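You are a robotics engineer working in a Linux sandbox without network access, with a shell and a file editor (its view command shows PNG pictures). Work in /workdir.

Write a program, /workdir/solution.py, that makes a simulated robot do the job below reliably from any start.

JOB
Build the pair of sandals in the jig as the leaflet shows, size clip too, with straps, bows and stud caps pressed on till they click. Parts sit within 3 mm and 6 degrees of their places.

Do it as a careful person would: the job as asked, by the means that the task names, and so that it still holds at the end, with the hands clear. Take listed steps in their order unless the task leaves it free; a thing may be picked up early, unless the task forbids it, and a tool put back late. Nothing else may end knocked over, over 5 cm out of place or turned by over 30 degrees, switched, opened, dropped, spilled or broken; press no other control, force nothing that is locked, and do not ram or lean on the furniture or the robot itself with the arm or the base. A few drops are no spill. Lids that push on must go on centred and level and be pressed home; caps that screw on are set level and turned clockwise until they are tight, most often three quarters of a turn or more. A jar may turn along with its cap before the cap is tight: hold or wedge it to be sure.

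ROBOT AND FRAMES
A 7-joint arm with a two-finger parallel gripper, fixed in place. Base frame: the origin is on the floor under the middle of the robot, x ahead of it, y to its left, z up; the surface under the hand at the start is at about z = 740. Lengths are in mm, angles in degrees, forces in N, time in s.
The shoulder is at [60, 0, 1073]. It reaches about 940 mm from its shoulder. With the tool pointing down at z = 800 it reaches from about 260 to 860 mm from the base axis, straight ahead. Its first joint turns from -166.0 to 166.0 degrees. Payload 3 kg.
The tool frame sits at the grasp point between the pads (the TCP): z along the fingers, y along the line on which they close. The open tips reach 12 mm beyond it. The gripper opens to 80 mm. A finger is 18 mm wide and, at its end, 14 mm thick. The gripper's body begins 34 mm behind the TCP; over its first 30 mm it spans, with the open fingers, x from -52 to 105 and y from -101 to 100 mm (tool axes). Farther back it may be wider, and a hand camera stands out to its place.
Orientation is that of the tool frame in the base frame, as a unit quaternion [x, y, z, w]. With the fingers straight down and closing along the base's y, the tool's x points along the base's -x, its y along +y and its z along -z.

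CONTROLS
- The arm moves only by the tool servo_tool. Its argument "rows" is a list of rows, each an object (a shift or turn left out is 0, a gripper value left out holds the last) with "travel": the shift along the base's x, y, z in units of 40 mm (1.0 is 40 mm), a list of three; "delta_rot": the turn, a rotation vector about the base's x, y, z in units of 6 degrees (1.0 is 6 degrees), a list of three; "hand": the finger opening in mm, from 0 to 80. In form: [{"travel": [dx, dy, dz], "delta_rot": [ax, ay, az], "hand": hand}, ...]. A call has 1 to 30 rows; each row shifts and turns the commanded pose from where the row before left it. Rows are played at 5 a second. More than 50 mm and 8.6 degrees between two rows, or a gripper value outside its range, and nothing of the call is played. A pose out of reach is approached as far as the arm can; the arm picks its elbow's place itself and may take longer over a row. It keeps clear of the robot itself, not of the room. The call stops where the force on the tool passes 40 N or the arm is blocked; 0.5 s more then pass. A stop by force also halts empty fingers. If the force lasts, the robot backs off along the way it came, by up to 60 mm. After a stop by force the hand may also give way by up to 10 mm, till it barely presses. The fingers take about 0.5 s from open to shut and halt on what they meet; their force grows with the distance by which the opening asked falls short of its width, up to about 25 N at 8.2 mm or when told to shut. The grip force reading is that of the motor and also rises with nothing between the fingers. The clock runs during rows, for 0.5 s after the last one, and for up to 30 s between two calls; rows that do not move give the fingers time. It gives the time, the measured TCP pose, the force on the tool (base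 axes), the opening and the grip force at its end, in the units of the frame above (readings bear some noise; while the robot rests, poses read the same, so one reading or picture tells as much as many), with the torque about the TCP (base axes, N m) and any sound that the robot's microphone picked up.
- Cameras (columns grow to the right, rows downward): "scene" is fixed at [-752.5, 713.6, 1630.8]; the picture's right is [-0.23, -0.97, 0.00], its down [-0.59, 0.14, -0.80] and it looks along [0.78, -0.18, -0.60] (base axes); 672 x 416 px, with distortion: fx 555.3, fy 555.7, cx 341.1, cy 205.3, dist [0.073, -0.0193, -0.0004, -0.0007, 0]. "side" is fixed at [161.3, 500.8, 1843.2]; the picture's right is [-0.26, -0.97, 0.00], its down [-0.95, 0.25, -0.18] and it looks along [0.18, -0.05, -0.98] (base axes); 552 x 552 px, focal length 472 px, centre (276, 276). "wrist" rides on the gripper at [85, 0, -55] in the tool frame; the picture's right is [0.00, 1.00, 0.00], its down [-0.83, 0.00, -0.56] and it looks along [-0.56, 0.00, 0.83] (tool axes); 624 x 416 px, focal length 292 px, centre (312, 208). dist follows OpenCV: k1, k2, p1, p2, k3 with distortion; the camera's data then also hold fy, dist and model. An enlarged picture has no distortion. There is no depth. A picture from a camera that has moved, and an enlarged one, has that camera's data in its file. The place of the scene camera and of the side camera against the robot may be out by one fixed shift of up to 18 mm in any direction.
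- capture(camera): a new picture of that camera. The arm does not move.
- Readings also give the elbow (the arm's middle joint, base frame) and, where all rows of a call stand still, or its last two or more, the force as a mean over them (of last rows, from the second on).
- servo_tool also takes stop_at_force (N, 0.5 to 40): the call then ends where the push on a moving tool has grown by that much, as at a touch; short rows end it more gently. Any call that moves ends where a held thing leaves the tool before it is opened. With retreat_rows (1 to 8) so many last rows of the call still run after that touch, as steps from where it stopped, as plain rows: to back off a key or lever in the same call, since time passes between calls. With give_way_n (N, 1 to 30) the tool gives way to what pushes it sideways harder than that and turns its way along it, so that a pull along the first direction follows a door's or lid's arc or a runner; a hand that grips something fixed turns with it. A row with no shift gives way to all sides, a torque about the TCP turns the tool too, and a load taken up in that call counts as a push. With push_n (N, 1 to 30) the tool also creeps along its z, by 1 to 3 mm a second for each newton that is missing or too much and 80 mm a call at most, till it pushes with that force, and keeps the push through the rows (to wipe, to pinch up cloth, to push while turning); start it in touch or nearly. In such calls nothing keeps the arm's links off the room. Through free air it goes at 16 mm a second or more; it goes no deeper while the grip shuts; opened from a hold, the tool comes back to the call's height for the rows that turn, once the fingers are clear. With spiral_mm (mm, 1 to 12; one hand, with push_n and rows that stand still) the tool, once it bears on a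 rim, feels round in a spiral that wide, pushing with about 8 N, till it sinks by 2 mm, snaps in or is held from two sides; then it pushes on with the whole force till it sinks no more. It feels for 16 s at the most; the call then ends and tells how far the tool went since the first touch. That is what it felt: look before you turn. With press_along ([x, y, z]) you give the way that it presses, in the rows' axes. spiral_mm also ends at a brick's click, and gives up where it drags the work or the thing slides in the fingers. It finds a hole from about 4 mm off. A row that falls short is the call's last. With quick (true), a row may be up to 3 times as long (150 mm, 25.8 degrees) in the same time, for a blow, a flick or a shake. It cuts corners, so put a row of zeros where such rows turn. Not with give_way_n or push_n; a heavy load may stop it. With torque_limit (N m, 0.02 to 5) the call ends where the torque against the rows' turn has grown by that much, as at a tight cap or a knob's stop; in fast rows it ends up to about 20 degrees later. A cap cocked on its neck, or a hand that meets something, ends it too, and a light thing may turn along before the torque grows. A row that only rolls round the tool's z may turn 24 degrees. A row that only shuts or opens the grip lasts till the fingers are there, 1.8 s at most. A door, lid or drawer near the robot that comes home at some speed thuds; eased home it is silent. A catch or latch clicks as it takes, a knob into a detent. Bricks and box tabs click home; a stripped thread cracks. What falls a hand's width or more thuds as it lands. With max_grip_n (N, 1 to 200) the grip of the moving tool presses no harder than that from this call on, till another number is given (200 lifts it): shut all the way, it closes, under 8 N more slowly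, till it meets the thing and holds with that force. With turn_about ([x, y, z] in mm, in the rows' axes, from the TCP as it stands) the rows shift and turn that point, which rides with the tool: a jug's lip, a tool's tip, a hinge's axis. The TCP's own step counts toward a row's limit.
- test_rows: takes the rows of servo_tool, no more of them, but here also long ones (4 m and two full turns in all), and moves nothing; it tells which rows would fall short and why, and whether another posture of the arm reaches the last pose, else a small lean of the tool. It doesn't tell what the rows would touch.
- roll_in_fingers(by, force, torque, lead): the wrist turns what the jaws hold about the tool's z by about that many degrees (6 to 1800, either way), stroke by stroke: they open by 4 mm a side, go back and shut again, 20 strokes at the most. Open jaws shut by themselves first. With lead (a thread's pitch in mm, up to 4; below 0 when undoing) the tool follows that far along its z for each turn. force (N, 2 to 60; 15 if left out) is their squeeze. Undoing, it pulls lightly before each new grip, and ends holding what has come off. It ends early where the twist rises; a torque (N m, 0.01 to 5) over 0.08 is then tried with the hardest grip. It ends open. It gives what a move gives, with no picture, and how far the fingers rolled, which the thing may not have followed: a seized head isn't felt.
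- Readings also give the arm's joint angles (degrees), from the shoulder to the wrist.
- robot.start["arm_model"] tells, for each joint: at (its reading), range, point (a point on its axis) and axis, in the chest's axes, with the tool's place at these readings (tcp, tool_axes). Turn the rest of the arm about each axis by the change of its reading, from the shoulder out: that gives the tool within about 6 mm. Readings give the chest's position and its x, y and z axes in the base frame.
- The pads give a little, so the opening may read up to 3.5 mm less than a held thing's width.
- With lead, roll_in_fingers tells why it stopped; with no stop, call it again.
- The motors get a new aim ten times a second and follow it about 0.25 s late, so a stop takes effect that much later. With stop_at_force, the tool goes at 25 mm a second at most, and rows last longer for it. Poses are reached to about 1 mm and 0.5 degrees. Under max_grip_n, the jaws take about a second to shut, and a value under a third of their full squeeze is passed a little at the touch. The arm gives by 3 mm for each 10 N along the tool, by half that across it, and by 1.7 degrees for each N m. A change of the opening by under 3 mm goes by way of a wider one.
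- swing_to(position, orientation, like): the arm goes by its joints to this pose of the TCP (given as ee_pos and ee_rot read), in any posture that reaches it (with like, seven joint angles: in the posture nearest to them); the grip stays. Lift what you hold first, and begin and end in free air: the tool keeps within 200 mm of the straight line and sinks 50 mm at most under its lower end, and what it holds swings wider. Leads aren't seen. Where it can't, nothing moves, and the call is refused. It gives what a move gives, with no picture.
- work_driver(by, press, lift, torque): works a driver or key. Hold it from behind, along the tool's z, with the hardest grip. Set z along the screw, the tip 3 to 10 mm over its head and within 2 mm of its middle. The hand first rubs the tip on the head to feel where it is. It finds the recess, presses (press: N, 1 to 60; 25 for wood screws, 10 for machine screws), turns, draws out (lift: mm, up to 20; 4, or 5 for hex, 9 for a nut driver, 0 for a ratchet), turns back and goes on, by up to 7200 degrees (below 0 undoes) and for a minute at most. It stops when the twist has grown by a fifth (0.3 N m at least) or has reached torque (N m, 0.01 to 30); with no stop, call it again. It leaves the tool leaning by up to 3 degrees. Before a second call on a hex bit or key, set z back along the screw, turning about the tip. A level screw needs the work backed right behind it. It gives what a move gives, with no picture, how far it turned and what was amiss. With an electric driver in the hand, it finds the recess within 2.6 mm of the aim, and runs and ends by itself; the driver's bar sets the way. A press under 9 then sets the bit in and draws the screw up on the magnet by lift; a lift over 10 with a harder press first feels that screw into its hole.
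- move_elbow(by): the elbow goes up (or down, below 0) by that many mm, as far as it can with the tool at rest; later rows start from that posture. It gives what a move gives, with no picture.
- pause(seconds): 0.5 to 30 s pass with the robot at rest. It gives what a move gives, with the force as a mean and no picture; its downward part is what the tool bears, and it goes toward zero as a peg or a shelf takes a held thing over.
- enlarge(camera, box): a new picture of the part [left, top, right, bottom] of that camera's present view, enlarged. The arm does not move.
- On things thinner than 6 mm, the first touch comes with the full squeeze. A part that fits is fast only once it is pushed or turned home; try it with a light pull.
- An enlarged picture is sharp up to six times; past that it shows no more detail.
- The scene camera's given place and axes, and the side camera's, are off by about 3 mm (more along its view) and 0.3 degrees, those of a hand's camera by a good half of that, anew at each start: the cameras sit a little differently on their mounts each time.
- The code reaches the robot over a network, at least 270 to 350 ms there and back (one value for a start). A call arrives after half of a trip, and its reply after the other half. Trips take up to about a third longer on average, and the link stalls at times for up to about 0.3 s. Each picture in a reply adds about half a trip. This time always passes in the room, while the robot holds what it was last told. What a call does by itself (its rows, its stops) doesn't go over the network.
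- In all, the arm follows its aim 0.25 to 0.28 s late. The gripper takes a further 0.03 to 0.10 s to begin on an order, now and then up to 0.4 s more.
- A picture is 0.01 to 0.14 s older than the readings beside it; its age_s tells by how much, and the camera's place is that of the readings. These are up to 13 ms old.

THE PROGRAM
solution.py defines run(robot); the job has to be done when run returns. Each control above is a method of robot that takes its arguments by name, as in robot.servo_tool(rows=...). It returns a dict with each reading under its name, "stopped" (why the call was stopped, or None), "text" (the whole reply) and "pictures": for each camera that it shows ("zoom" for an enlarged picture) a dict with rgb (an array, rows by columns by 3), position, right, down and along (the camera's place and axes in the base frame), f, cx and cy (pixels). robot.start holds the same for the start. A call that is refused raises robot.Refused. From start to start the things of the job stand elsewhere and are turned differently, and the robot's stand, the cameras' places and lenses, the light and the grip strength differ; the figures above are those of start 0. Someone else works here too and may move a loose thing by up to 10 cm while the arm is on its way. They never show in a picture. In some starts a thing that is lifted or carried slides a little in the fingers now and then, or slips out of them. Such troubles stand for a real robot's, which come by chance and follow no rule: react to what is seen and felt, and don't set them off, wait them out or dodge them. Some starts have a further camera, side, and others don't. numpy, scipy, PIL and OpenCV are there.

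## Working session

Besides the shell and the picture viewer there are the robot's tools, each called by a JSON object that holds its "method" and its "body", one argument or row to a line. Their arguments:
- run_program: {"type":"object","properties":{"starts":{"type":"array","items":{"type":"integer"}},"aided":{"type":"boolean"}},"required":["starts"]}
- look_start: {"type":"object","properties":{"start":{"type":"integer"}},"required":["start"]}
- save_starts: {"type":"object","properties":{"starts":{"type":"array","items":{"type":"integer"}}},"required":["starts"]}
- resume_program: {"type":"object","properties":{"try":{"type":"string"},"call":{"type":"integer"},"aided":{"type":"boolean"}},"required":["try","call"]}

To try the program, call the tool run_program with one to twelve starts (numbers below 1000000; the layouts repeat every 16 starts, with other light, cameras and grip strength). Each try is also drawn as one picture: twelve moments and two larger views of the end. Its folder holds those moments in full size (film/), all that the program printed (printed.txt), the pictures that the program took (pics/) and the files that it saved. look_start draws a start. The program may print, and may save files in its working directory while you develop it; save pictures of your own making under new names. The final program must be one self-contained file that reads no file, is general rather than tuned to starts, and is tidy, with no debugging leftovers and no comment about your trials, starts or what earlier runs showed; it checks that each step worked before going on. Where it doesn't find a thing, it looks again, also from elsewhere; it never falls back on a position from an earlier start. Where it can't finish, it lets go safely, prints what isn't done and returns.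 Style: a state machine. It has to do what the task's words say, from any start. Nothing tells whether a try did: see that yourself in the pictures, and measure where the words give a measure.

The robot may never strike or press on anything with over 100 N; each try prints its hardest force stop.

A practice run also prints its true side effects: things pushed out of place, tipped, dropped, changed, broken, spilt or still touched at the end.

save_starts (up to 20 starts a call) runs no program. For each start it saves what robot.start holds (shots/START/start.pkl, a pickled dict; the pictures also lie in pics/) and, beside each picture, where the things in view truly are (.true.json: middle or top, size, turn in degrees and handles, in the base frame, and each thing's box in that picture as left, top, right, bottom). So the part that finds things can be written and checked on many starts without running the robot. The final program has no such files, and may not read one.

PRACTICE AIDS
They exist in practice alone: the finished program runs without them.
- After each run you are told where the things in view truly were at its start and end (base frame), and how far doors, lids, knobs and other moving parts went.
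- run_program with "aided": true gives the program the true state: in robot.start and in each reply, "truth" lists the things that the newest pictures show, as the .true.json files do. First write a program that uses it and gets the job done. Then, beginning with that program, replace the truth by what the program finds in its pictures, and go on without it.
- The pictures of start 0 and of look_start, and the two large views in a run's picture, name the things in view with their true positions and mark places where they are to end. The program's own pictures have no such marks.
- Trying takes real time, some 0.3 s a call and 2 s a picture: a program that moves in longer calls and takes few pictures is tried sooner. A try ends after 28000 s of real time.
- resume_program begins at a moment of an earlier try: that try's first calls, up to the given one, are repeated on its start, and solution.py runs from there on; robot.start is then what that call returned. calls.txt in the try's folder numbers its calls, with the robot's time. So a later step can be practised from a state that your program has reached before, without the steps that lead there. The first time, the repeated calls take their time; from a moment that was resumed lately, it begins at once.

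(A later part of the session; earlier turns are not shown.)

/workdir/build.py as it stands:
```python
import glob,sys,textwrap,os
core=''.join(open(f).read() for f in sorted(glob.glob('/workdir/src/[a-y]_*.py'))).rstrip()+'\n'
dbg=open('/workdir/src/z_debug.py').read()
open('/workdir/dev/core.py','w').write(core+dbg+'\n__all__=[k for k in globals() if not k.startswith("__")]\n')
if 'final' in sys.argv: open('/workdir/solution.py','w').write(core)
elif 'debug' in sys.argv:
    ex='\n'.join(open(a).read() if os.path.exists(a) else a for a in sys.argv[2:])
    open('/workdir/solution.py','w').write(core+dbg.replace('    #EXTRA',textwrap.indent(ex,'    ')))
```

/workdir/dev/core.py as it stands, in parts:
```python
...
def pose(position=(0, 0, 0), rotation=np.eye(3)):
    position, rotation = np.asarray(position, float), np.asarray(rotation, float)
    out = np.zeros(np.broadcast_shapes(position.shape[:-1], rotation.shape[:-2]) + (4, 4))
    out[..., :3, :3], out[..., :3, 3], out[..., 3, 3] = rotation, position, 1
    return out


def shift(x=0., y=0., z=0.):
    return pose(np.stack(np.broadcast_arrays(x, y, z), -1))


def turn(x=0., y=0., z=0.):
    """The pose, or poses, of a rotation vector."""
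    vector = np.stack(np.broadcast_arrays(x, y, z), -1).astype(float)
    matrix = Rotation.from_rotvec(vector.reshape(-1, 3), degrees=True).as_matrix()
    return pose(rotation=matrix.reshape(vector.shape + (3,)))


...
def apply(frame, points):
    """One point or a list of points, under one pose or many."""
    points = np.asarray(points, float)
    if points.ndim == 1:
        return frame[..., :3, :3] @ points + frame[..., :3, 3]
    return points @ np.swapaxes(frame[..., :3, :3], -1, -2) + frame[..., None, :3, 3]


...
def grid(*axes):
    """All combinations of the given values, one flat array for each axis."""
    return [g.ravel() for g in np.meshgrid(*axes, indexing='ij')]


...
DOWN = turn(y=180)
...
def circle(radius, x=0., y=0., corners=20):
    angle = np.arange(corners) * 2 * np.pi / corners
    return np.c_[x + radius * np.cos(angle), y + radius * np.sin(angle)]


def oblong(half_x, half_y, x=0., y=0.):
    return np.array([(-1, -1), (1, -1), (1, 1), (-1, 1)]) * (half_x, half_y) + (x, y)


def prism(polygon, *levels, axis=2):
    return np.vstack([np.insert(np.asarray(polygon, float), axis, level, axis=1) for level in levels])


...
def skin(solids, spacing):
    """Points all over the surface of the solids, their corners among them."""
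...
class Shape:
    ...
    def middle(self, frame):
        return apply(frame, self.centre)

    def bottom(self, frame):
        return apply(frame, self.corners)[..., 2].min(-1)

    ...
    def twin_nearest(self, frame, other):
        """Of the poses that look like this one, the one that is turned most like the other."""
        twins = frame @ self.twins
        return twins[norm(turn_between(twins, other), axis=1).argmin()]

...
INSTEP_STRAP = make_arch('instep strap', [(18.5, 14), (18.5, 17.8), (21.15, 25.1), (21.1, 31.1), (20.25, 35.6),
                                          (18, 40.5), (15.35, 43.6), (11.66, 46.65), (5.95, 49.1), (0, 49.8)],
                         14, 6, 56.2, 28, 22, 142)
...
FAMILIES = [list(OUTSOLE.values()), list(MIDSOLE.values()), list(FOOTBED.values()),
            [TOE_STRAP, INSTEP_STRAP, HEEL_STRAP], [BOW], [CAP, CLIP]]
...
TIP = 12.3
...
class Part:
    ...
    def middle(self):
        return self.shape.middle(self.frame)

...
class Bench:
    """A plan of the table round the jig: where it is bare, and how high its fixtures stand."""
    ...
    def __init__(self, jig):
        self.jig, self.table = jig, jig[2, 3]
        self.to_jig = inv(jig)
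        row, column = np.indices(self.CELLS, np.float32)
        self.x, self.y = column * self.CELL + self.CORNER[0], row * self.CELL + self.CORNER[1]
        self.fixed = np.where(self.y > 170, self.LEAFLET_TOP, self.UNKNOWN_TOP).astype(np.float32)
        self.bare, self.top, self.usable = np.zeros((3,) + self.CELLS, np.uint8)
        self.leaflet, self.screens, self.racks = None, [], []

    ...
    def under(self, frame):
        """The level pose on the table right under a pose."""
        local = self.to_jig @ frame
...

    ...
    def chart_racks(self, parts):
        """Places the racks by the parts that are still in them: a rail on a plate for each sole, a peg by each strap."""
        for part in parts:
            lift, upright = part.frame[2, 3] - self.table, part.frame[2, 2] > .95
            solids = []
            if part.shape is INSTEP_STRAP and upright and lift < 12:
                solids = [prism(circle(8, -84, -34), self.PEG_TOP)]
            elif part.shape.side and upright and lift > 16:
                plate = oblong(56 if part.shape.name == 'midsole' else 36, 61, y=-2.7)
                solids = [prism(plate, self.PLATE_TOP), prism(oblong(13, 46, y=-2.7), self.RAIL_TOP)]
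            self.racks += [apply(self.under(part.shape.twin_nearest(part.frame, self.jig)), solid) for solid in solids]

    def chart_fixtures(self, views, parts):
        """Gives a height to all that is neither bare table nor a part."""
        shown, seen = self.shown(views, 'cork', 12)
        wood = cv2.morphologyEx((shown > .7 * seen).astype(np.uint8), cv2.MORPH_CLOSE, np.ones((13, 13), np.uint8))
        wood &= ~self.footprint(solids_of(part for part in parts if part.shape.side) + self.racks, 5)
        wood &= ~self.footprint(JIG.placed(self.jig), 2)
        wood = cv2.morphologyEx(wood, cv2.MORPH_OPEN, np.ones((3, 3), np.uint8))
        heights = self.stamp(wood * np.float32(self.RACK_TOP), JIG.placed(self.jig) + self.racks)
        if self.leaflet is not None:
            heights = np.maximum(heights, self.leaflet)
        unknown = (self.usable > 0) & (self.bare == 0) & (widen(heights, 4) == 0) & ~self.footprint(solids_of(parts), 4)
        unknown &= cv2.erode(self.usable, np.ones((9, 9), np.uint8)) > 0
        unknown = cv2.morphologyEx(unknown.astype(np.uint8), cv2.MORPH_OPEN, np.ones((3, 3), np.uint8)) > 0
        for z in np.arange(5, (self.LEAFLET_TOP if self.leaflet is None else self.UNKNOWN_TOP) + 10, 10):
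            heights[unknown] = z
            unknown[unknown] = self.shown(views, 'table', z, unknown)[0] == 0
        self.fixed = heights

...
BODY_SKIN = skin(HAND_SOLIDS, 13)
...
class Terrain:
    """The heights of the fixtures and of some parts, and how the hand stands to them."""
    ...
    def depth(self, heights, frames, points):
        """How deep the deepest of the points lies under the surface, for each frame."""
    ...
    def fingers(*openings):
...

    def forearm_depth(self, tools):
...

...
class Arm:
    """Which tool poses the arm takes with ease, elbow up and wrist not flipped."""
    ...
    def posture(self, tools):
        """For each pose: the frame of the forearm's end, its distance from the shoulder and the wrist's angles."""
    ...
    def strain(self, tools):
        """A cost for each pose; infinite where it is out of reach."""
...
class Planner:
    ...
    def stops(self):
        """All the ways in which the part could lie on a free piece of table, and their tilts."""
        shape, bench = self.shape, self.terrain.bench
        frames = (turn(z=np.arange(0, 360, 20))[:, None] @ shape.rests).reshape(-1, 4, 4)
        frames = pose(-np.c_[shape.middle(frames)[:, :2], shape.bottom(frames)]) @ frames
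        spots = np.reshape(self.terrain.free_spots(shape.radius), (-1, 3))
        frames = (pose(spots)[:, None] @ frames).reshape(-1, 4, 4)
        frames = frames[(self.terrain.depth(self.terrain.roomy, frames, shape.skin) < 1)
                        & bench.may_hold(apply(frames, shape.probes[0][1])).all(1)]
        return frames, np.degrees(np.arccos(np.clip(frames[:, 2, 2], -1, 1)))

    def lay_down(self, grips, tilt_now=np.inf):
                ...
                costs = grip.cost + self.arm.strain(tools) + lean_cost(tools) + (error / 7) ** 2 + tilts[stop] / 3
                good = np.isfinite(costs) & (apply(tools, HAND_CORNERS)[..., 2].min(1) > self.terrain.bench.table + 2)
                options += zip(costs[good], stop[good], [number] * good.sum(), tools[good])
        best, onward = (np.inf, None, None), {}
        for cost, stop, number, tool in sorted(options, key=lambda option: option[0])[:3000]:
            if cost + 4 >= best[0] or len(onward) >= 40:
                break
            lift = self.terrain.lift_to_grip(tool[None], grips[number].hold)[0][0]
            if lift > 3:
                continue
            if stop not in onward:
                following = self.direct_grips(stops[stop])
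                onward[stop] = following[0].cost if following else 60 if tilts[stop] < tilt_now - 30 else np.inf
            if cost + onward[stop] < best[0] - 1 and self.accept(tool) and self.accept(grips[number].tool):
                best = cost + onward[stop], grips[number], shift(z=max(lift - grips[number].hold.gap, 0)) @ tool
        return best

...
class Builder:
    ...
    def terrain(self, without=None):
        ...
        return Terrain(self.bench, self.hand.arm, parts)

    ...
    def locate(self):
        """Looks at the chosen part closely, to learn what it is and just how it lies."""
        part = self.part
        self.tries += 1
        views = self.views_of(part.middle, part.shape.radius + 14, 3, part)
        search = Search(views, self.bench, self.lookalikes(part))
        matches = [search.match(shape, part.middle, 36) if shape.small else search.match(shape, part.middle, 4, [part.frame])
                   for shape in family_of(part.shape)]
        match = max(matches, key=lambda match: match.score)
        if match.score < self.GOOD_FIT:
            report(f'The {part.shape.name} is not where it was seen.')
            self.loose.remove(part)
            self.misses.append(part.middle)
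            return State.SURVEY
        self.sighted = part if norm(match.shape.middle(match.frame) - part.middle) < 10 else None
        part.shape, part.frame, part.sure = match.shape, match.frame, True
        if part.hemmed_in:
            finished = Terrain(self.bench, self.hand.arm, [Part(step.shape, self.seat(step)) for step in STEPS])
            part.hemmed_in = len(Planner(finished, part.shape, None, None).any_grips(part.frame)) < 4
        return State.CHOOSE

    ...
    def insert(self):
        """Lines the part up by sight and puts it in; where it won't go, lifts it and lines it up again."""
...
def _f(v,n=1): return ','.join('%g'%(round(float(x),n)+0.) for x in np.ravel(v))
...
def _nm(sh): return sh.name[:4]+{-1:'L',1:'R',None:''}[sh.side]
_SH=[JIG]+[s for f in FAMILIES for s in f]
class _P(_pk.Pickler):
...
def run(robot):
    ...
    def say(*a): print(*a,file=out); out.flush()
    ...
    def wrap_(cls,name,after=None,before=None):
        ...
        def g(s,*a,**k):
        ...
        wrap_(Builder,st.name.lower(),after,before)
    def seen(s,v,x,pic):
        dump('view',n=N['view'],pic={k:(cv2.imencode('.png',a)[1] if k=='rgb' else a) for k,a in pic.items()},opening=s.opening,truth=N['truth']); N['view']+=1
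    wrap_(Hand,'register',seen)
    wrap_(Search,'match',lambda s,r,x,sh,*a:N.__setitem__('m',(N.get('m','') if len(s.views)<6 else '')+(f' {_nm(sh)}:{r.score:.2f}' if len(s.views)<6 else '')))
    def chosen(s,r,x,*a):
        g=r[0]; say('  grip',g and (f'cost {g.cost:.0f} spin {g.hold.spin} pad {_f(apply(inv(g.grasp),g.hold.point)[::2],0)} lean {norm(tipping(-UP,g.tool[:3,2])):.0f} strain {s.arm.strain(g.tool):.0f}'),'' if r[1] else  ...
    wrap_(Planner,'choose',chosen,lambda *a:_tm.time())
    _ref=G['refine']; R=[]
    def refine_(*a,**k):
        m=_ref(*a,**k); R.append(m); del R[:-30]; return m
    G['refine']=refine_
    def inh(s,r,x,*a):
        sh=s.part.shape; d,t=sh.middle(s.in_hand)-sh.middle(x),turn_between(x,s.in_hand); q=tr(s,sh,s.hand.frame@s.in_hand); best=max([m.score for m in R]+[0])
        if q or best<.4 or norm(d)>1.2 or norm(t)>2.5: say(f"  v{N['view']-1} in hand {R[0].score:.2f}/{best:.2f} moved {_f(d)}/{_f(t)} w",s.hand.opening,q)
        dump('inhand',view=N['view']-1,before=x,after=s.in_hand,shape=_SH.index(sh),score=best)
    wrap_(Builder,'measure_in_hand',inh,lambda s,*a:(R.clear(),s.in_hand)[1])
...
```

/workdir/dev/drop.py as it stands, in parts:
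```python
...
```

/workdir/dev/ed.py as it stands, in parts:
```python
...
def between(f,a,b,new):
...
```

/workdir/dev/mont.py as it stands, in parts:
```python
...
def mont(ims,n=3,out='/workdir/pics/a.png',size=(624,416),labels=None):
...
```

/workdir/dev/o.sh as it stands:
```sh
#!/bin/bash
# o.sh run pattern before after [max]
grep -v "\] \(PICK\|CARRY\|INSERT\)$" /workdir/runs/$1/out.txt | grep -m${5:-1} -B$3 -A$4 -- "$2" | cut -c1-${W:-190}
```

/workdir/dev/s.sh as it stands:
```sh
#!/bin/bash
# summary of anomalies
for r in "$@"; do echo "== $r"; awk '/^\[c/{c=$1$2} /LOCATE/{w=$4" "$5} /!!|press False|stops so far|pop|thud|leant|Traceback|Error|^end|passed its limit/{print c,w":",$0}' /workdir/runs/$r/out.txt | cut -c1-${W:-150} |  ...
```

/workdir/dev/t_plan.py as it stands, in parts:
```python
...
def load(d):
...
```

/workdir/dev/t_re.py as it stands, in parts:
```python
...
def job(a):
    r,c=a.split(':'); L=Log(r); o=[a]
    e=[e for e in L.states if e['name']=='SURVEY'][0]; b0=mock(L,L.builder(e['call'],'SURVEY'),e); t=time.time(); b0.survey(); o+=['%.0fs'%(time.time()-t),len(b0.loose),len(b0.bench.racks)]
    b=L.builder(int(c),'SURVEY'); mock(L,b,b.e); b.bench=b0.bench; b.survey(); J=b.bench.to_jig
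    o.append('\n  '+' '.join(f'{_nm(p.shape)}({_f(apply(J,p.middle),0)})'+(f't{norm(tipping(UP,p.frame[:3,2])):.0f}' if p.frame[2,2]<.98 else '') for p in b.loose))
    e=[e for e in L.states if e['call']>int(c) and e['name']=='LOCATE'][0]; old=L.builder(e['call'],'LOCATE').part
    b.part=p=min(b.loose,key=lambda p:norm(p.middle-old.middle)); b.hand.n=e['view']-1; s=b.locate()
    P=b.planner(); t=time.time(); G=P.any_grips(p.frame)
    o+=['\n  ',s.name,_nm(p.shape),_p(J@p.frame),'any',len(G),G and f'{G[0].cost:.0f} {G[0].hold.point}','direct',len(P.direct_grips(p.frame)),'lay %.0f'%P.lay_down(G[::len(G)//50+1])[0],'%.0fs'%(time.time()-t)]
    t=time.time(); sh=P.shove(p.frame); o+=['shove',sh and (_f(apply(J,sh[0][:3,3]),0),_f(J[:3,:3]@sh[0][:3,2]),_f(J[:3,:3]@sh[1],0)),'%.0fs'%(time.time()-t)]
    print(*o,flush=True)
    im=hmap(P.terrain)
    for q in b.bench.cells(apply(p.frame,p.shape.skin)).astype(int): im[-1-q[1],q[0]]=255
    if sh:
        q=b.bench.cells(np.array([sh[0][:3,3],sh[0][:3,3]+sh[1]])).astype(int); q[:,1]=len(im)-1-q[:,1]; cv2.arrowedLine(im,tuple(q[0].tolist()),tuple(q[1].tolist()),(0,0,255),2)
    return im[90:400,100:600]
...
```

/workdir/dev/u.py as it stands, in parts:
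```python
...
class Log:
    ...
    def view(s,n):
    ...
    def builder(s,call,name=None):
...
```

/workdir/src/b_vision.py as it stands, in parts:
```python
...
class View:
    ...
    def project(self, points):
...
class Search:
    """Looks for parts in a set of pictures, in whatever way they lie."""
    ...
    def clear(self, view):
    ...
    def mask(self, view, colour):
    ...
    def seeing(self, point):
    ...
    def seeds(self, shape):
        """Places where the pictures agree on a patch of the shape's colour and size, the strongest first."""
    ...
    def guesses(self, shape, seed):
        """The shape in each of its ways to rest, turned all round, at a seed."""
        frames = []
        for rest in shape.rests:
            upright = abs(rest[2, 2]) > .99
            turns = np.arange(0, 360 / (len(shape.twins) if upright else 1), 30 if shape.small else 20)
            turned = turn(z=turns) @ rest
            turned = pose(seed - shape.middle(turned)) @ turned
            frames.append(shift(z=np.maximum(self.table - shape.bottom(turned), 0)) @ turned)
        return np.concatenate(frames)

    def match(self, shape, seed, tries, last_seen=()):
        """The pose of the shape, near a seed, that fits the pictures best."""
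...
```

```bash
cd /workdir && cat > /tmp/e5.py <<'EOF'
import sys; sys.path.insert(0,'dev'); from ed import *
sub('a','''    def bottom(self, frame):''','''    def centroid(self, frame):
        return apply(frame, self.skin.mean(0))

    def bottom(self, frame):''')
sub('b','turned = pose(seed - shape.middle(turned)) @ turned','turned = pose(seed - shape.centroid(turned)) @ turned')
sub('e','''        matches = [search.match(shape, part.middle, 36) if shape.small else search.match(shape, part.middle, 4, [part.frame])
''','''        seed = part.shape.centroid(part.frame)
        matches = [search.match(shape, seed, 36) if shape.small else search.match(shape, seed, 4, [part.frame])
''')
EOF
python3 /tmp/e5.py && python3 build.py && cd dev && cat > /tmp/t1.py <<'EOF'
import sys; sys.path.insert(0,'/workdir/dev')
from u import *
print([(_nm(s),_f(s.skin.mean(0)-s.centre)) for s in _SH])
ims=[]
for r,at in (('023_start32',(337,236,8)),('028_start48',(339,235,8)),('023_start34',(165,170,8)),('028_start50',(168,169,8))):
    L=Log(r); e=[e for e in L.states if e['name']=='SURVEY'][0]; b=L.builder(55,'LOCATE'); V=[L.view(e['view']+i) for i in range(10)]; J=b.bench.to_jig
    f=FAMILIES[3]; S=Search(V,b.bench); s0=apply(L.jig,at); print(r)
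    for s in S.seeds(f[0]):
        if norm(s-s0)<70: print('  ',_f(apply(J,s),0),len(S.seeing(s)),[(f'{m.score:.2f}',_f(apply(J,m.shape.middle(m.frame)),0)) for m in (S.match(x,s,3) for x in f)])
    for v in (S.seeing(s0)*4)[:4]:
        im=v.rgb[...,::-1].copy(); im[S.mask(v,'black')>0]=(0,0,255); im[S.clear(v)==0]//=2; ims.append(cv2.getRectSubPix(im,(150,100),tuple(v.project(s0))))
mont(ims,4,size=(300,200))
EOF
python3 /tmp/t1.py
```

```text
[('jig', '-1.4,0.9,-0.6'), ('outsL', '0.5,0.1,-8.3'), ('outsR', '-1.2,0.4,-8.3'), ('midsL', '0.1,-0.1,0.3'), ('midsR', '-0.9,-0.2,0.3'), ('footL', '0,-0.1,-0.1'), ('footR', '-1,-0.4,-0.1'), ('toe ', '0,0.2,3.8'), ('inst', '0,0.1,2.6'), ('heel', '0,2.1,10.8'), ('bow', '0,0.1,-0.4'), ('stud', '0.1,0,-0.4'), ('size', '0.1,0.2,0.9')]
023_start32
   328,256,22 2 [('0.39', '325,235,16'), ('0.44', '322,227,21'), ('0.92', '338,236,8')]
   332,268,7 2 [('0.39', '326,241,15'), ('0.34', '329,239,12'), ('0.28', '321,262,20')]
   324,240,40 2 [('0.40', '326,241,15'), ('0.45', '323,228,21'), ('0.36', '318,243,6')]
   308,244,7 2 [('0.35', '292,244,25'), ('0.41', '297,261,12'), ('0.41', '298,250,41')]
028_start48
   332,256,22 2 [('0.41', '324,236,14'), ('0.42', '323,228,21'), ('0.91', '338,236,7')]
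   332,268,7 2 [('0.40', '324,236,14'), ('0.38', '331,238,18'), ('0.25', '329,241,30')]
   328,244,40 2 [('0.41', '323,236,14'), ('0.40', '322,228,20'), ('0.37', '332,234,13')]
   312,220,40 2 [('0.40', '327,238,19'), ('0.48', '322,227,22'), ('0.37', '293,236,58')]
   308,240,7 2 [('0.41', '324,235,15'), ('0.40', '314,223,22'), ('0.00', '132,-552,-715')]
023_start34
   164,192,7 4 [('0.34', '165,173,17'), ('0.45', '168,162,21'), ('0.89', '167,170,8')]
   156,180,22 4 [('0.35', '165,173,17'), ('0.45', '168,162,21'), ('0.89', '167,170,8')]
   172,168,40 4 [('0.33', '164,177,18'), ('0.48', '168,162,21'), ('0.88', '167,170,8')]
028_start50
   164,192,7 4 [('0.40', '160,191,26'), ('0.33', '164,192,32'), ('0.87', '167,170,8')]
   156,180,22 4 [('0.32', '167,195,25'), ('0.33', '163,195,28'), ('0.87', '167,170,8')]
   172,168,40 4 [('0.32', '169,195,25'), ('0.43', '169,163,21'), ('0.87', '167,170,8')]
```

View /workdir/pics/a.png

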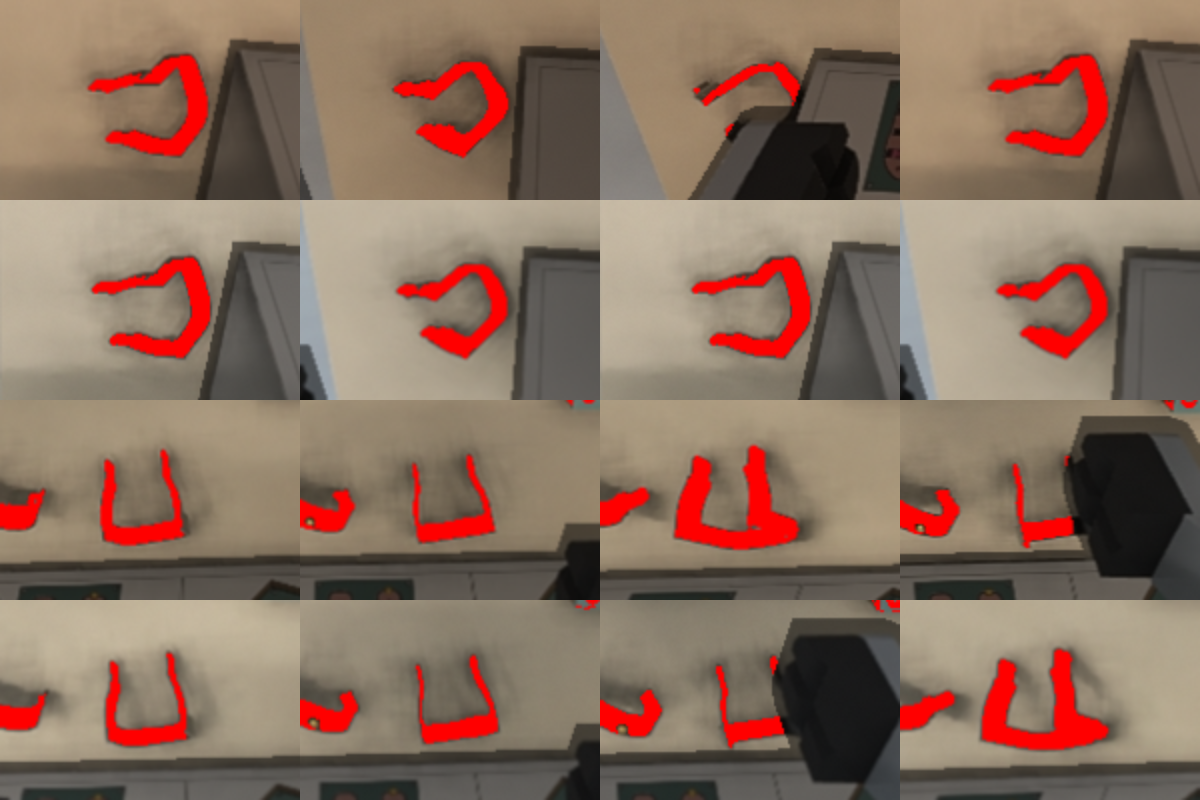

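```bash
cd /workdir && cat > /tmp/e6.py <<'EOF'
import sys; sys.path.insert(0,'dev'); from ed import *
sub('c','            if lift > 3:\n','            if lift > (12 if shape.side else 3):\n')
EOF
python3 /tmp/e6.py && python3 build.py && cd dev && python3 t_re.py 028_start50:491 028_start52:329 && python3 t_sv.py $(cd ../runs; ls -d 020_* 023_* 028_* 014_*) 2>&1 | grep -v "s 17 extra stud([^ ]*) [LR]*$" | cut -c1-200
```

```text
028_start52:329 21s 17 14 
  footR(-361,-89,22) footL(309,-65,18)t15 heel(-291,151,7)t49 toe (250,-207,23) heel(190,131,8)t49 toe (-35,-158,22) inst(-245,55,34) inst(267,68,35) bow(61,-143,6) bow(-7,144,5) size(139,-219,8) stud(202,-203,6) stud(-232,-214,4) 
   CHOOSE footL 308.8,-62.1,15.3/0.8,0,-14.7 any 38 20 (0.9, 44, np.float64(3.5)) direct 0 lay 89 0s shove ('313,-62,36', '0,0,-1', '0,-48,0') 1s
028_start50:491 16s 17 14 
  heel(-245,145,8)t49 inst(248,51,33) inst(-257,74,35) heel(162,171,8)t49 toe (225,201,11)t102 bow(49,-183,6) bow(-113,-129,5) stud(-16,189,6)t90 stud(-92,-204,4)t90 stud(121,-96,5) 
   CHOOSE toe  236,219.3,15.3/160.1,78,169.8 any 0 [] direct 0 lay inf 0s shove None 0s
```

```bash
cd /workdir && cat > /tmp/e7.py <<'EOF'
import sys; sys.path.insert(0,'dev'); from ed import *
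sub('c','            if lift > (12 if shape.side else 3):\n','            if lift > 3:\n')
sub('c','self.leaflet, self.screens, self.racks = None, [], []','self.leaflet, self.screens, self.racks, self.rails = None, [], [], []')
between('c','''            lift, upright = part.frame[2, 3]''','    def chart_fixtures','''            lift, upright = part.frame[2, 3] - self.table, part.frame[2, 2] > .95
            place = self.under(part.shape.twin_nearest(part.frame, self.jig))
            if part.shape is INSTEP_STRAP and upright and lift < 12:
                self.racks.append(apply(place, prism(circle(8, -84, -34), self.PEG_TOP)))
            elif part.shape.side and upright and lift > 16:
                plate = prism(oblong(56 if part.shape.name == 'midsole' else 36, 61, y=-2.7), self.PLATE_TOP)
                self.racks += [apply(place, plate), apply(place, prism(oblong(13, 46, y=-2.7), self.RAIL_TOP))]
                self.rails += [place @ shift(z=self.RAIL_TOP) @ turn(z=angle) for angle in (0, 180)]

''')
sub('c','''        """All the ways in which the part could lie on a free piece of table, and their tilts."""''','''        """All the ways in which the part could lie on a free piece of table or a free rail, and their tilts."""''')
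sub('c','''        frames = (pose(spots)[:, None] @ frames).reshape(-1, 4, 4)
''','''        frames = (pose(spots)[:, None] @ frames).reshape(-1, 4, 4)
        if shape.side:
            frames = np.reshape([*bench.rails, *frames], (-1, 4, 4))
''')
EOF
python3 /tmp/e7.py && python3 build.py && cd dev && sed -i 's/^    im=hmap(P.terrain)$/    pickle.dump((b.bench.__dict__,[(_SH.index(q.shape),q.frame) for q in [p]+[q for q in b.loose if q is not p]+list(b.built.values())],L.start),open(f"\/tmp\/re_{r}.pkl","wb")); im=hmap(P.terrain)/' t_re.py && python3 t_re.py 028_start50:491 028_start52:329 && cat > /tmp/t2.py <<'EOF'
import sys; sys.path.insert(0,'/workdir/dev')
from u import *
B,PP,st=pickle.load(open('/tmp/re_028_start50.pkl','rb')); bench=Bench(B['jig']); bench.__dict__.update(B); arm=Arm(st); parts=[Part(_SH[k],f) for k,f in PP]; p=parts[0]
T=Terrain(bench,arm,parts[1:]); J=bench.to_jig
spot=apply(bench.jig,(235,180,17)); print(norm((spot-arm.shoulder)[:2]),apply(J,arm.shoulder))
spin,pitch=grid(range(0,360,20),range(-60,61,12))
t=pose(spot)@turn(z=spin)@DOWN@turn(y=pitch)@shift(8*np.sign(pitch),0,-TIP); s=arm.strain(t)
f=T.depth(T.tight,t,T.fingers(2))+1; bo=T.depth(T.roomy,t,BODY_SKIN)+4; fo=T.forearm_depth(t)+4
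for k in np.argsort(np.maximum.reduce([f,bo,fo])+1000*np.isinf(s))[:6]: print(spin[k],pitch[k],_f([s[k],f[k],bo[k],fo[k]]),J[:3,:3]@t[k][:3,2],J[:3,:3]@t[k][:3,0])
for k in np.argsort(np.maximum.reduce([f,bo,fo]))[:12]: print(spin[k],pitch[k],_f([s[k],f[k],bo[k],fo[k]]),J[:3,:3]@t[k][:3,2],J[:3,:3]@t[k][:3,0],_f([x[k] for x in arm.posture(t)[1:]],0))
EOF
python3 /tmp/t2.py
```

```text
028_start52:329 22s 17 14 
  footR(-361,-89,22) footL(309,-65,18)t15 heel(-291,151,7)t49 toe (250,-207,23) heel(190,131,8)t49 toe (-35,-158,22) inst(-245,55,34) inst(267,68,35) bow(61,-143,6) bow(-7,144,5) size(139,-219,8) stud(202,-203,6) stud(-232,-214,4) 
   CHOOSE footL 308.8,-62.1,15.3/0.8,0,-14.7 any 38 20 (0.9, 44, np.float64(3.5)) direct 0 lay 23 0s shove ('313,-62,36', '0,0,-1', '0,-48,0') 1s
028_start50:491 18s 17 14 
  heel(-245,145,8)t49 inst(248,51,33) inst(-257,74,35) heel(162,171,8)t49 toe (225,201,11)t102 bow(49,-183,6) bow(-113,-129,5) stud(-16,189,6)t90 stud(-92,-204,4)t90 stud(121,-96,5) 
   CHOOSE toe  236,219.3,15.3/160.1,78,169.8 any 0 [] direct 0 lay inf 0s shove None 0s
888.382667850769 [ -86.68 -648.09  332.6 ]
260 36 inf,-16,-23.4,-44.8 [-0.34  0.48 -0.81] [-0.46  0.66  0.59]
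60 -12 inf,-16,-19.1,-87.7 [-0.06  0.2  -0.98] [ 0.25 -0.94 -0.21]
240 36 inf,-16,-33.4,-33.4 [-0.15  0.57 -0.81] [-0.21  0.78  0.59]
40 0 inf,-16,-18.1,-113.9 [-0.  0. -1.] [-0.09 -1.   -0.  ]
60 0 inf,-16,-18.1,-113.9 [-0.  0. -1.] [ 0.26 -0.97 -0.  ]
40 -12 inf,-16,-14.6,-88.8 [ 0.02  0.21 -0.98] [-0.09 -0.97 -0.21]
260 36 inf,-16,-23.4,-44.8 [-0.34  0.48 -0.81] [-0.46  0.66  0.59] 758,55,39,99
240 36 inf,-16,-33.4,-33.4 [-0.15  0.57 -0.81] [-0.21  0.78  0.59] 734,41,34,120
60 -12 inf,-16,-19.1,-87.7 [-0.06  0.2  -0.98] [ 0.25 -0.94 -0.21] 780,60,8,-41
40 0 inf,-16,-18.1,-113.9 [-0.  0. -1.] [-0.09 -1.   -0.  ] 806,71,0,-16
60 0 inf,-16,-18.1,-113.9 [-0.  0. -1.] [ 0.26 -0.97 -0.  ] 806,71,0,-36
40 -12 inf,-16,-14.6,-88.8 [ 0.02  0.21 -0.98] [-0.09 -0.97 -0.21] 775,58,4,-19
260 24 inf,-16,-12.8,-70.1 [-0.23  0.33 -0.91] [-0.52  0.75  0.41] 770,58,24,109
40 12 inf,-16,-10.7,-144.3 [-0.02 -0.21 -0.98] [-0.09 -0.97  0.21] 842,84,3,-15
220 36 inf,-16,-10.3,-36.5 [ 0.05  0.59 -0.81] [0.07 0.81 0.59] 722,30,20,149
20 -12 inf,-16,-10.3,-93.4 [ 0.09  0.19 -0.98] [-0.41 -0.89 -0.21] 774,57,1,4
200 24 inf,-16,-9.3,-74.6 [ 0.17  0.37 -0.91] [0.39 0.83 0.41] 741,42,2,-175
60 12 inf,-16,-7.8,-137.2 [ 0.05 -0.2  -0.98] [ 0.25 -0.95  0.21] 837,82,7,-33
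```

```bash
cd /workdir && python3 - <<'EOF'
import sys; sys.path.insert(0,'dev'); from ed import *
sub('z',"    _ref=G['refine']; R=[]","    wrap_(Planner,'shove',lambda s,r,x,*a:say('!! shove',r and (_f(apply(s.terrain.bench.to_jig,r[0][:3,3]),0),_f(s.terrain.bench.to_jig[:3,:3]@r[1],0))))\n    _ref=G['refine']; R=[]")
sub('z',"spin {g.hold.spin} pad","hold {s.shape.holds.index(g.hold)} pad")
EOF
python3 build.py debug "DROP_STEPS=range(17); DROP_N=5" dev/drop.py
```

```text
(no output)
```

{"method": "run_program", "body": {
  "starts": [48,49,51,52,53,54],
  "aided": true
}}

```text
start 48: the program ran to its end; ended at 1361 s after 837 calls; force stops 0; side effects: none; picture: runs/029_start48/film.png
truly, at the start (base frame, mm): rubber outsole middle [377.0, 278.0, 772.0], turned -51.0 degrees; cork midsole middle [43.0, 601.0, 766.0], turned -44.0 degrees; pink footbed middle [490.0, 138.0, 762.0], turned -51.0 degrees; rubber outsole middle [107.0, 539.0, 772.0], turned -44.0 degrees; cork midsole middle [434.0, 208.0, 766.0], turned -51.0 degrees; pink footbed middle [-23.0, 664.0, 762.0], turned -44.0 degrees; size clip middle [171.0, 356.0, 747.0], turned 12.0 degrees; heel strap middle [341.0, 639.0, 748.0], turned 24.0 degrees; instep strap middle [165.0, 698.0, 774.0], turned -45.0 degrees; toe strap middle [281.0, 817.0, 762.0], turned -109.0 degrees; pink bow middle [-26.0, 514.0, 745.0], turned -176.0 degrees; gold stud cap middle [-103.0, 587.0, 746.0], turned -131.0 degrees; heel strap middle [703.0, 394.0, 748.0], turned -115.0 degrees; instep strap middle [525.0, 337.0, 774.0], turned -45.0 degrees; toe strap middle [533.0, 435.0, 762.0], turned -71.0 degrees; pink bow middle [460.0, 513.0, 745.0], turned -60.0 degrees
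truly, at the end (base frame, mm): rubber outsole middle [264.0, 500.0, 764.0], turned -45.0 degrees; cork midsole middle [264.0, 500.0, 765.0], turned -45.0 degrees; pink footbed middle [378.0, 277.0, 762.0], turned -51.0 degrees; rubber outsole middle [332.0, 433.0, 764.0], turned -45.0 degrees; cork midsole middle [332.0, 433.0, 765.0], turned -45.0 degrees; pink footbed middle [-23.0, 664.0, 762.0], turned -44.0 degrees; size clip middle [171.0, 356.0, 747.0], turned 12.0 degrees; heel strap middle [341.0, 639.0, 748.0], turned 24.0 degrees; instep strap middle [165.0, 698.0, 774.0], turned -45.0 degrees; toe strap middle [281.0, 817.0, 762.0], turned -109.0 degrees; pink bow middle [-26.0, 514.0, 745.0], turned -176.0 degrees; gold stud cap middle [-103.0, 587.0, 746.0], turned -131.0 degrees; heel strap middle [703.0, 394.0, 748.0], turned -115.0 degrees; instep strap middle [525.0, 337.0, 774.0], turned -45.0 degrees; toe strap middle [533.0, 435.0, 762.0], turned -71.0 degrees; pink bow middle [460.0, 513.0, 745.0], turned -60.0 degrees
Not done: left footbed, right footbed, left toe strap, right toe strap, left instep strap, right instep strap, left heel strap, right heel strap, left bow, right bow, left stud cap, right stud cap, left size clip

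start 49: the program ran to its end; ended at 1530 s after 864 calls; force stops 0; side effects: none; picture: runs/029_start49/film.png
truly, at the start (base frame, mm): rubber outsole middle [630.0, 85.0, 772.0], turned -41.0 degrees; cork midsole middle [339.0, 379.0, 766.0], turned -39.0 degrees; pink footbed middle [766.0, -33.0, 762.0], turned -41.0 degrees; rubber outsole middle [409.0, 323.0, 772.0], turned -39.0 degrees; cork midsole middle [698.0, 27.0, 766.0], turned -41.0 degrees; pink footbed middle [269.0, 435.0, 762.0], turned -39.0 degrees; size clip middle [658.0, 365.0, 747.0], turned -45.0 degrees; heel strap middle [527.0, 507.0, 748.0], turned -78.0 degrees; instep strap middle [448.0, 486.0, 774.0], turned -45.0 degrees; toe strap middle [611.0, 460.0, 762.0], turned 146.0 degrees; pink bow middle [455.0, 168.0, 745.0], turned -120.0 degrees; gold stud cap middle [262.0, 305.0, 746.0], turned -100.0 degrees; heel strap middle [728.0, 258.0, 750.0], turned -172.0 degrees; instep strap middle [808.0, 125.0, 774.0], turned -45.0 degrees; toe strap middle [893.0, 190.0, 762.0], turned 23.0 degrees; pink bow middle [663.0, -90.0, 745.0], turned 107.0 degrees
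truly, at the end (base frame, mm): rubber outsole middle [547.0, 289.0, 764.0], turned -45.0 degrees; cork midsole middle [547.0, 289.0, 765.0], turned -46.0 degrees; pink footbed middle [547.0, 288.0, 773.0], turned -45.0 degrees; rubber outsole middle [613.0, 220.0, 764.0], turned -46.0 degrees; cork midsole middle [341.0, 382.0, 766.0], turned -37.0 degrees; pink footbed middle [338.0, 379.0, 774.0], turned -38.0 degrees; size clip middle [658.0, 365.0, 747.0], turned -45.0 degrees; heel strap middle [527.0, 507.0, 748.0], turned -78.0 degrees; instep strap middle [449.0, 488.0, 774.0], turned -44.0 degrees; toe strap middle [611.0, 460.0, 762.0], turned 146.0 degrees; pink bow middle [455.0, 168.0, 745.0], turned -120.0 degrees; gold stud cap middle [262.0, 305.0, 746.0], turned -100.0 degrees; heel strap middle [703.0, -148.0, 748.0], turned 60.0 degrees; instep strap middle [808.0, 125.0, 774.0], turned -45.0 degrees; toe strap middle [893.0, 190.0, 762.0], turned 23.0 degrees; pink bow middle [663.0, -90.0, 745.0], turned 107.0 degrees
Not done: right midsole, right footbed, left toe strap, right toe strap, left instep strap, right instep strap, left heel strap, right heel strap, left bow, right bow, left stud cap, right stud cap, left size clip

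start 51: the program ran to its end; ended at 1919 s after 1019 calls; force stops 0; side effects: none; picture: runs/029_start51/film.png
truly, at the start (base frame, mm): rubber outsole middle [538.0, 320.0, 772.0], turned -44.0 degrees; cork midsole middle [182.0, 594.0, 766.0], turned -43.0 degrees; pink footbed middle [668.0, 195.0, 762.0], turned -44.0 degrees; rubber outsole middle [248.0, 534.0, 772.0], turned -43.0 degrees; cork midsole middle [603.0, 258.0, 766.0], turned -44.0 degrees; pink footbed middle [116.0, 655.0, 762.0], turned -43.0 degrees; size clip middle [476.0, 238.0, 747.0], turned 115.0 degrees; heel strap middle [383.0, 713.0, 748.0], turned 134.0 degrees; instep strap middle [298.0, 726.0, 774.0], turned -46.0 degrees; toe strap middle [499.0, 699.0, 762.0], turned 155.0 degrees; pink bow middle [411.0, 322.0, 745.0], turned -37.0 degrees; gold stud cap middle [309.0, 402.0, 746.0], turned -149.0 degrees; heel strap middle [679.0, 507.0, 748.0], turned -117.0 degrees; instep strap middle [721.0, 370.0, 774.0], turned -44.0 degrees; toe strap middle [744.0, 438.0, 762.0], turned -10.0 degrees; pink bow middle [349.0, 356.0, 745.0], turned 113.0 degrees
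truly, at the end (base frame, mm): rubber outsole middle [441.0, 537.0, 764.0], turned -45.0 degrees; cork midsole middle [441.0, 537.0, 765.0], turned -45.0 degrees; pink footbed middle [441.0, 537.0, 773.0], turned -45.0 degrees; rubber outsole middle [508.0, 469.0, 764.0], turned -44.0 degrees; cork midsole middle [508.0, 469.0, 765.0], turned -44.0 degrees; pink footbed middle [508.0, 469.0, 773.0], turned -44.0 degrees; size clip middle [476.0, 238.0, 747.0], turned 115.0 degrees; heel strap middle [581.0, 115.0, 748.0], turned -160.0 degrees; instep strap middle [441.0, 697.0, 747.0], turned 160.0 degrees; toe strap middle [466.0, 562.0, 784.0], turned 134.0 degrees; pink bow middle [411.0, 322.0, 745.0], turned -37.0 degrees; gold stud cap middle [309.0, 402.0, 746.0], turned -149.0 degrees; heel strap middle [679.0, 507.0, 748.0], turned -117.0 degrees; instep strap middle [439.0, 536.0, 790.0], turned -46.0 degrees; toe strap middle [533.0, 494.0, 784.0], turned -44.0 degrees; pink bow middle [349.0, 356.0, 745.0], turned 113.0 degrees
Not done: right instep strap, left heel strap, right heel strap, left bow, right bow, left stud cap, right stud cap, left size clip

start 52: the program ran to its end; ended at 1599 s after 876 calls; force stops 0; side effects: none; picture: runs/029_start52/film.png
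truly, at the start (base frame, mm): rubber outsole middle [528.0, 330.0, 772.0], turned -44.0 degrees; cork midsole middle [218.0, 628.0, 766.0], turned -47.0 degrees; pink footbed middle [657.0, 205.0, 762.0], turned -44.0 degrees; rubber outsole middle [279.0, 563.0, 772.0], turned -47.0 degrees; cork midsole middle [592.0, 268.0, 766.0], turned -44.0 degrees; pink footbed middle [156.0, 694.0, 762.0], turned -47.0 degrees; size clip middle [417.0, 249.0, 747.0], turned -127.0 degrees; heel strap middle [375.0, 814.0, 748.0], turned 44.0 degrees; instep strap middle [340.0, 714.0, 774.0], turned -48.0 degrees; toe strap middle [337.0, 415.0, 762.0], turned -56.0 degrees; pink bow middle [571.0, 609.0, 745.0], turned -67.0 degrees; gold stud cap middle [159.0, 515.0, 746.0], turned 118.0 degrees; heel strap middle [701.0, 461.0, 748.0], turned -44.0 degrees; instep strap middle [710.0, 361.0, 774.0], turned -44.0 degrees; toe strap middle [504.0, 179.0, 762.0], turned -133.0 degrees; pink bow middle [416.0, 358.0, 745.0], turned -85.0 degrees
truly, at the end (base frame, mm): rubber outsole middle [440.0, 535.0, 764.0], turned -45.0 degrees; cork midsole middle [439.0, 535.0, 765.0], turned -45.0 degrees; pink footbed middle [439.0, 535.0, 773.0], turned -45.0 degrees; rubber outsole middle [507.0, 468.0, 764.0], turned -44.0 degrees; cork midsole middle [506.0, 468.0, 765.0], turned -44.0 degrees; pink footbed middle [507.0, 468.0, 773.0], turned -45.0 degrees; size clip middle [417.0, 249.0, 747.0], turned -127.0 degrees; heel strap middle [375.0, 814.0, 748.0], turned 44.0 degrees; instep strap middle [340.0, 714.0, 774.0], turned -48.0 degrees; toe strap middle [464.0, 560.0, 784.0], turned -45.0 degrees; pink bow middle [571.0, 609.0, 745.0], turned -67.0 degrees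; gold stud cap middle [159.0, 515.0, 746.0], turned 118.0 degrees; heel strap middle [701.0, 461.0, 748.0], turned -44.0 degrees; instep strap middle [710.0, 361.0, 774.0], turned -44.0 degrees; toe strap middle [578.0, 155.0, 748.0], turned -112.0 degrees; pink bow middle [416.0, 358.0, 745.0], turned -85.0 degrees
Not done: right toe strap, left instep strap, right instep strap, left heel strap, right heel strap, left bow, right bow, left stud cap, right stud cap, left size clip

start 53: the program ran to its end; ended at 1204 s after 727 calls; force stops 0; side effects: none; picture: runs/029_start53/film.png
truly, at the start (base frame, mm): rubber outsole middle [581.0, 204.0, 772.0], turned -45.0 degrees; cork midsole middle [285.0, 519.0, 766.0], turned -43.0 degrees; pink footbed middle [708.0, 76.0, 762.0], turned -45.0 degrees; rubber outsole middle [351.0, 458.0, 772.0], turned -43.0 degrees; cork midsole middle [644.0, 140.0, 766.0], turned -45.0 degrees; pink footbed middle [219.0, 580.0, 762.0], turned -43.0 degrees; size clip middle [584.0, 484.0, 747.0], turned -130.0 degrees; heel strap middle [358.0, 799.0, 748.0], turned -116.0 degrees; instep strap middle [377.0, 627.0, 774.0], turned -45.0 degrees; toe strap middle [591.0, 554.0, 762.0], turned 163.0 degrees; pink bow middle [471.0, 620.0, 745.0], turned -79.0 degrees; gold stud cap middle [564.0, 54.0, 746.0], turned 2.0 degrees; heel strap middle [679.0, 437.0, 748.0], turned -46.0 degrees; instep strap middle [721.0, 272.0, 774.0], turned -45.0 degrees; toe strap middle [879.0, 329.0, 762.0], turned -72.0 degrees; pink bow middle [360.0, 229.0, 745.0], turned -96.0 degrees
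truly, at the end (base frame, mm): rubber outsole middle [475.0, 431.0, 764.0], turned -45.0 degrees; cork midsole middle [475.0, 431.0, 765.0], turned -45.0 degrees; pink footbed middle [285.0, 521.0, 762.0], turned -43.0 degrees; rubber outsole middle [542.0, 362.0, 764.0], turned -44.0 degrees; cork midsole middle [542.0, 362.0, 765.0], turned -44.0 degrees; pink footbed middle [219.0, 580.0, 762.0], turned -43.0 degrees; size clip middle [584.0, 484.0, 747.0], turned -130.0 degrees; heel strap middle [358.0, 799.0, 748.0], turned -116.0 degrees; instep strap middle [377.0, 627.0, 774.0], turned -45.0 degrees; toe strap middle [591.0, 554.0, 762.0], turned 163.0 degrees; pink bow middle [471.0, 620.0, 745.0], turned -79.0 degrees; gold stud cap middle [564.0, 54.0, 746.0], turned 2.0 degrees; heel strap middle [679.0, 437.0, 748.0], turned -46.0 degrees; instep strap middle [721.0, 272.0, 774.0], turned -45.0 degrees; toe strap middle [879.0, 329.0, 762.0], turned -72.0 degrees; pink bow middle [360.0, 229.0, 745.0], turned -96.0 degrees
Not done: left footbed, right footbed, left toe strap, right toe strap, left instep strap, right instep strap, left heel strap, right heel strap, left bow, right bow, left stud cap, right stud cap, left size clip

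start 54: the program ran to its end; ended at 1719 s after 1012 calls; force stops 0; side effects: none; picture: runs/029_start54/film.png
truly, at the start (base frame, mm): rubber outsole middle [603.0, 256.0, 772.0], turned -44.0 degrees; cork midsole middle [312.0, 543.0, 766.0], turned -46.0 degrees; pink footbed middle [732.0, 131.0, 762.0], turned -44.0 degrees; rubber outsole middle [374.0, 478.0, 772.0], turned -46.0 degrees; cork midsole middle [667.0, 194.0, 766.0], turned -44.0 degrees; pink footbed middle [249.0, 608.0, 762.0], turned -46.0 degrees; size clip middle [592.0, 99.0, 747.0], turned 107.0 degrees; heel strap middle [572.0, 608.0, 748.0], turned 40.0 degrees; instep strap middle [419.0, 651.0, 774.0], turned -41.0 degrees; toe strap middle [623.0, 560.0, 762.0], turned 127.0 degrees; pink bow middle [482.0, 299.0, 745.0], turned -56.0 degrees; gold stud cap middle [210.0, 498.0, 746.0], turned 88.0 degrees; heel strap middle [648.0, 465.0, 755.0], turned -65.0 degrees; instep strap middle [767.0, 314.0, 774.0], turned -46.0 degrees; toe strap middle [897.0, 300.0, 762.0], turned -10.0 degrees; pink bow middle [845.0, 365.0, 745.0], turned 94.0 degrees
truly, at the end (base frame, mm): rubber outsole middle [510.0, 464.0, 764.0], turned -46.0 degrees; cork midsole middle [510.0, 464.0, 765.0], turned -46.0 degrees; pink footbed middle [510.0, 464.0, 773.0], turned -46.0 degrees; rubber outsole middle [578.0, 399.0, 764.0], turned -45.0 degrees; cork midsole middle [579.0, 399.0, 765.0], turned -45.0 degrees; pink footbed middle [579.0, 399.0, 773.0], turned -45.0 degrees; size clip middle [456.0, 410.0, 810.0], turned 135.0 degrees; heel strap middle [471.0, 425.0, 788.0], turned -46.0 degrees; instep strap middle [509.0, 462.0, 790.0], turned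 -46.0 degrees; toe strap middle [535.0, 488.0, 784.0], turned 134.0 degrees; pink bow middle [535.0, 488.0, 808.0], turned -46.0 degrees; gold stud cap middle [509.0, 462.0, 821.0], turned 66.0 degrees; heel strap middle [540.0, 360.0, 788.0], turned -45.0 degrees; instep strap middle [577.0, 397.0, 790.0], turned -45.0 degrees; toe strap middle [604.0, 424.0, 784.0], turned -45.0 degrees; pink bow middle [604.0, 424.0, 808.0], turned -45.0 degrees
Both sandals are built.
```

```bash
cd /workdir; W=130 N=12 dev/s.sh 029_start48 029_start49 029_start53; dev/o.sh 029_start53 "LOCATE left footbed" 0 22
```

```text
== 029_start48
[c66v25] left outsole: !! DROP at row 3
[c66v25] left outsole: !! carry: the part slipped from the fingers
[c203v62] left midsole: !! DROP at row 2
[c203v62] left midsole: !! carry: the part slipped from the fingers
[c835v218] left footbed: !! Not done: left footbed, right footbed, left toe strap, right toe strap, left instep strap, right inste
[c835v218] left footbed: end 1355s calls 837
== 029_start49
[c123v39] right outsole: !! DROP at row 3
[c123v39] right outsole: !! carry: the part slipped from the fingers
[c228v68] left midsole: !! carry: the part slipped from the fingers
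[c259v82] left midsole: !! There is no way to grip the midsole as it lies.
[c265v85] left midsole: !! There is no way to grip the midsole as it lies.
[c265v85] left midsole: !! shove ('-209,-67,33', '0,-16,0')
[c430v123] right footbed:   press False 0-0 aim -0.3,-0.4,8.4/0,-0.1,-0.4 end 1.9,-10.4,5.7/0.2,-1.9,-3.6
[c430v123] right footbed:   press False 0-0 aim 0.2,-0.5,8.4/0,0.1,0 end 2.7,-5.2,6.2/0.2,-0.3,-3.9
[c430v123] right footbed:   press False 0-0 aim 0.1,1.6,8/0,-0.1,0.2 end 0.8,0.8,5.9/0,-1,-2.8
[c430v123] right footbed:   press False 0-0 aim -0.6,-1.3,8.7/0.1,0.2,-0.1 end -1.8,-2.1,6.8/0.6,0,-4
[c494v137] right footbed:   press False 0-0 aim 0.4,-0.1,7.9/0,0.3,0.1 end 0.9,-7.9,6.3/0.2,0.1,-0.9
[c494v137] right footbed:   press False 0-0 aim 0,-0.1,7.9/-0.3,0.1,-0.4 end -2.5,-0.8,5.6/-0.3,-1.3,-4.9
== 029_start53
[c726v182] left footbed: !! Not done: left footbed, right footbed, left toe strap, right toe strap, left instep strap, right inste
[c726v182] left footbed: end 1242s calls 727
[c181 v53] LOCATE left footbed | footbed try 0 363s
  -> footL 366.2,-83.4,20.4/0,-0.1,-0.1  footL:0.84 footR:0.74 
  grip cost 3 hold 0 pad 0,4 lean 0 strain 0  1s
[c199 v58] LAY_DOWN
[c209 v60] LOCATE left footbed | footbed try 1 418s
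  -> footL -243.6,-69.2,19.6/2.6,-0.1,0  footL:0.92 footR:0.80 
  grip cost 3 hold 0 pad 0,4 lean 0 strain 0  1s
[c229 v65] LAY_DOWN
[c239 v67] LOCATE left footbed | footbed try 2 465s
  -> footL -244.8,-67.6,19.8/2.7,-0.1,0  footL:0.91 footR:0.79 
  grip cost 3 hold 0 pad 0,4 lean 0 strain 0  1s
[c259 v72] LAY_DOWN
[c269 v74] LOCATE left footbed | footbed try 3 514s
  -> footL -244.3,-69,19.5/2.8,-0.1,0  footL:0.90 footR:0.79 
  grip cost 3 hold 0 pad 0,4 lean 0 strain 0  1s
[c290 v79] LAY_DOWN
[c300 v81] LOCATE left footbed | footbed try 4 569s
  -> footL -245.2,-69.8,19.8/2.4,-0.1,0  footL:0.91 footR:0.79 
  grip cost 3 hold 0 pad 0,4 lean 0 strain 0  1s
[c320 v86] LAY_DOWN
[c330 v88] LOCATE left footbed | footbed try 5 621s
  -> footL 275.3,-82.7,20/-0.3,0,-0.1  footL:0.91 footR:0.79 
  grip cost 3 hold 0 pad 0,4 lean 0 strain 0  1s
```

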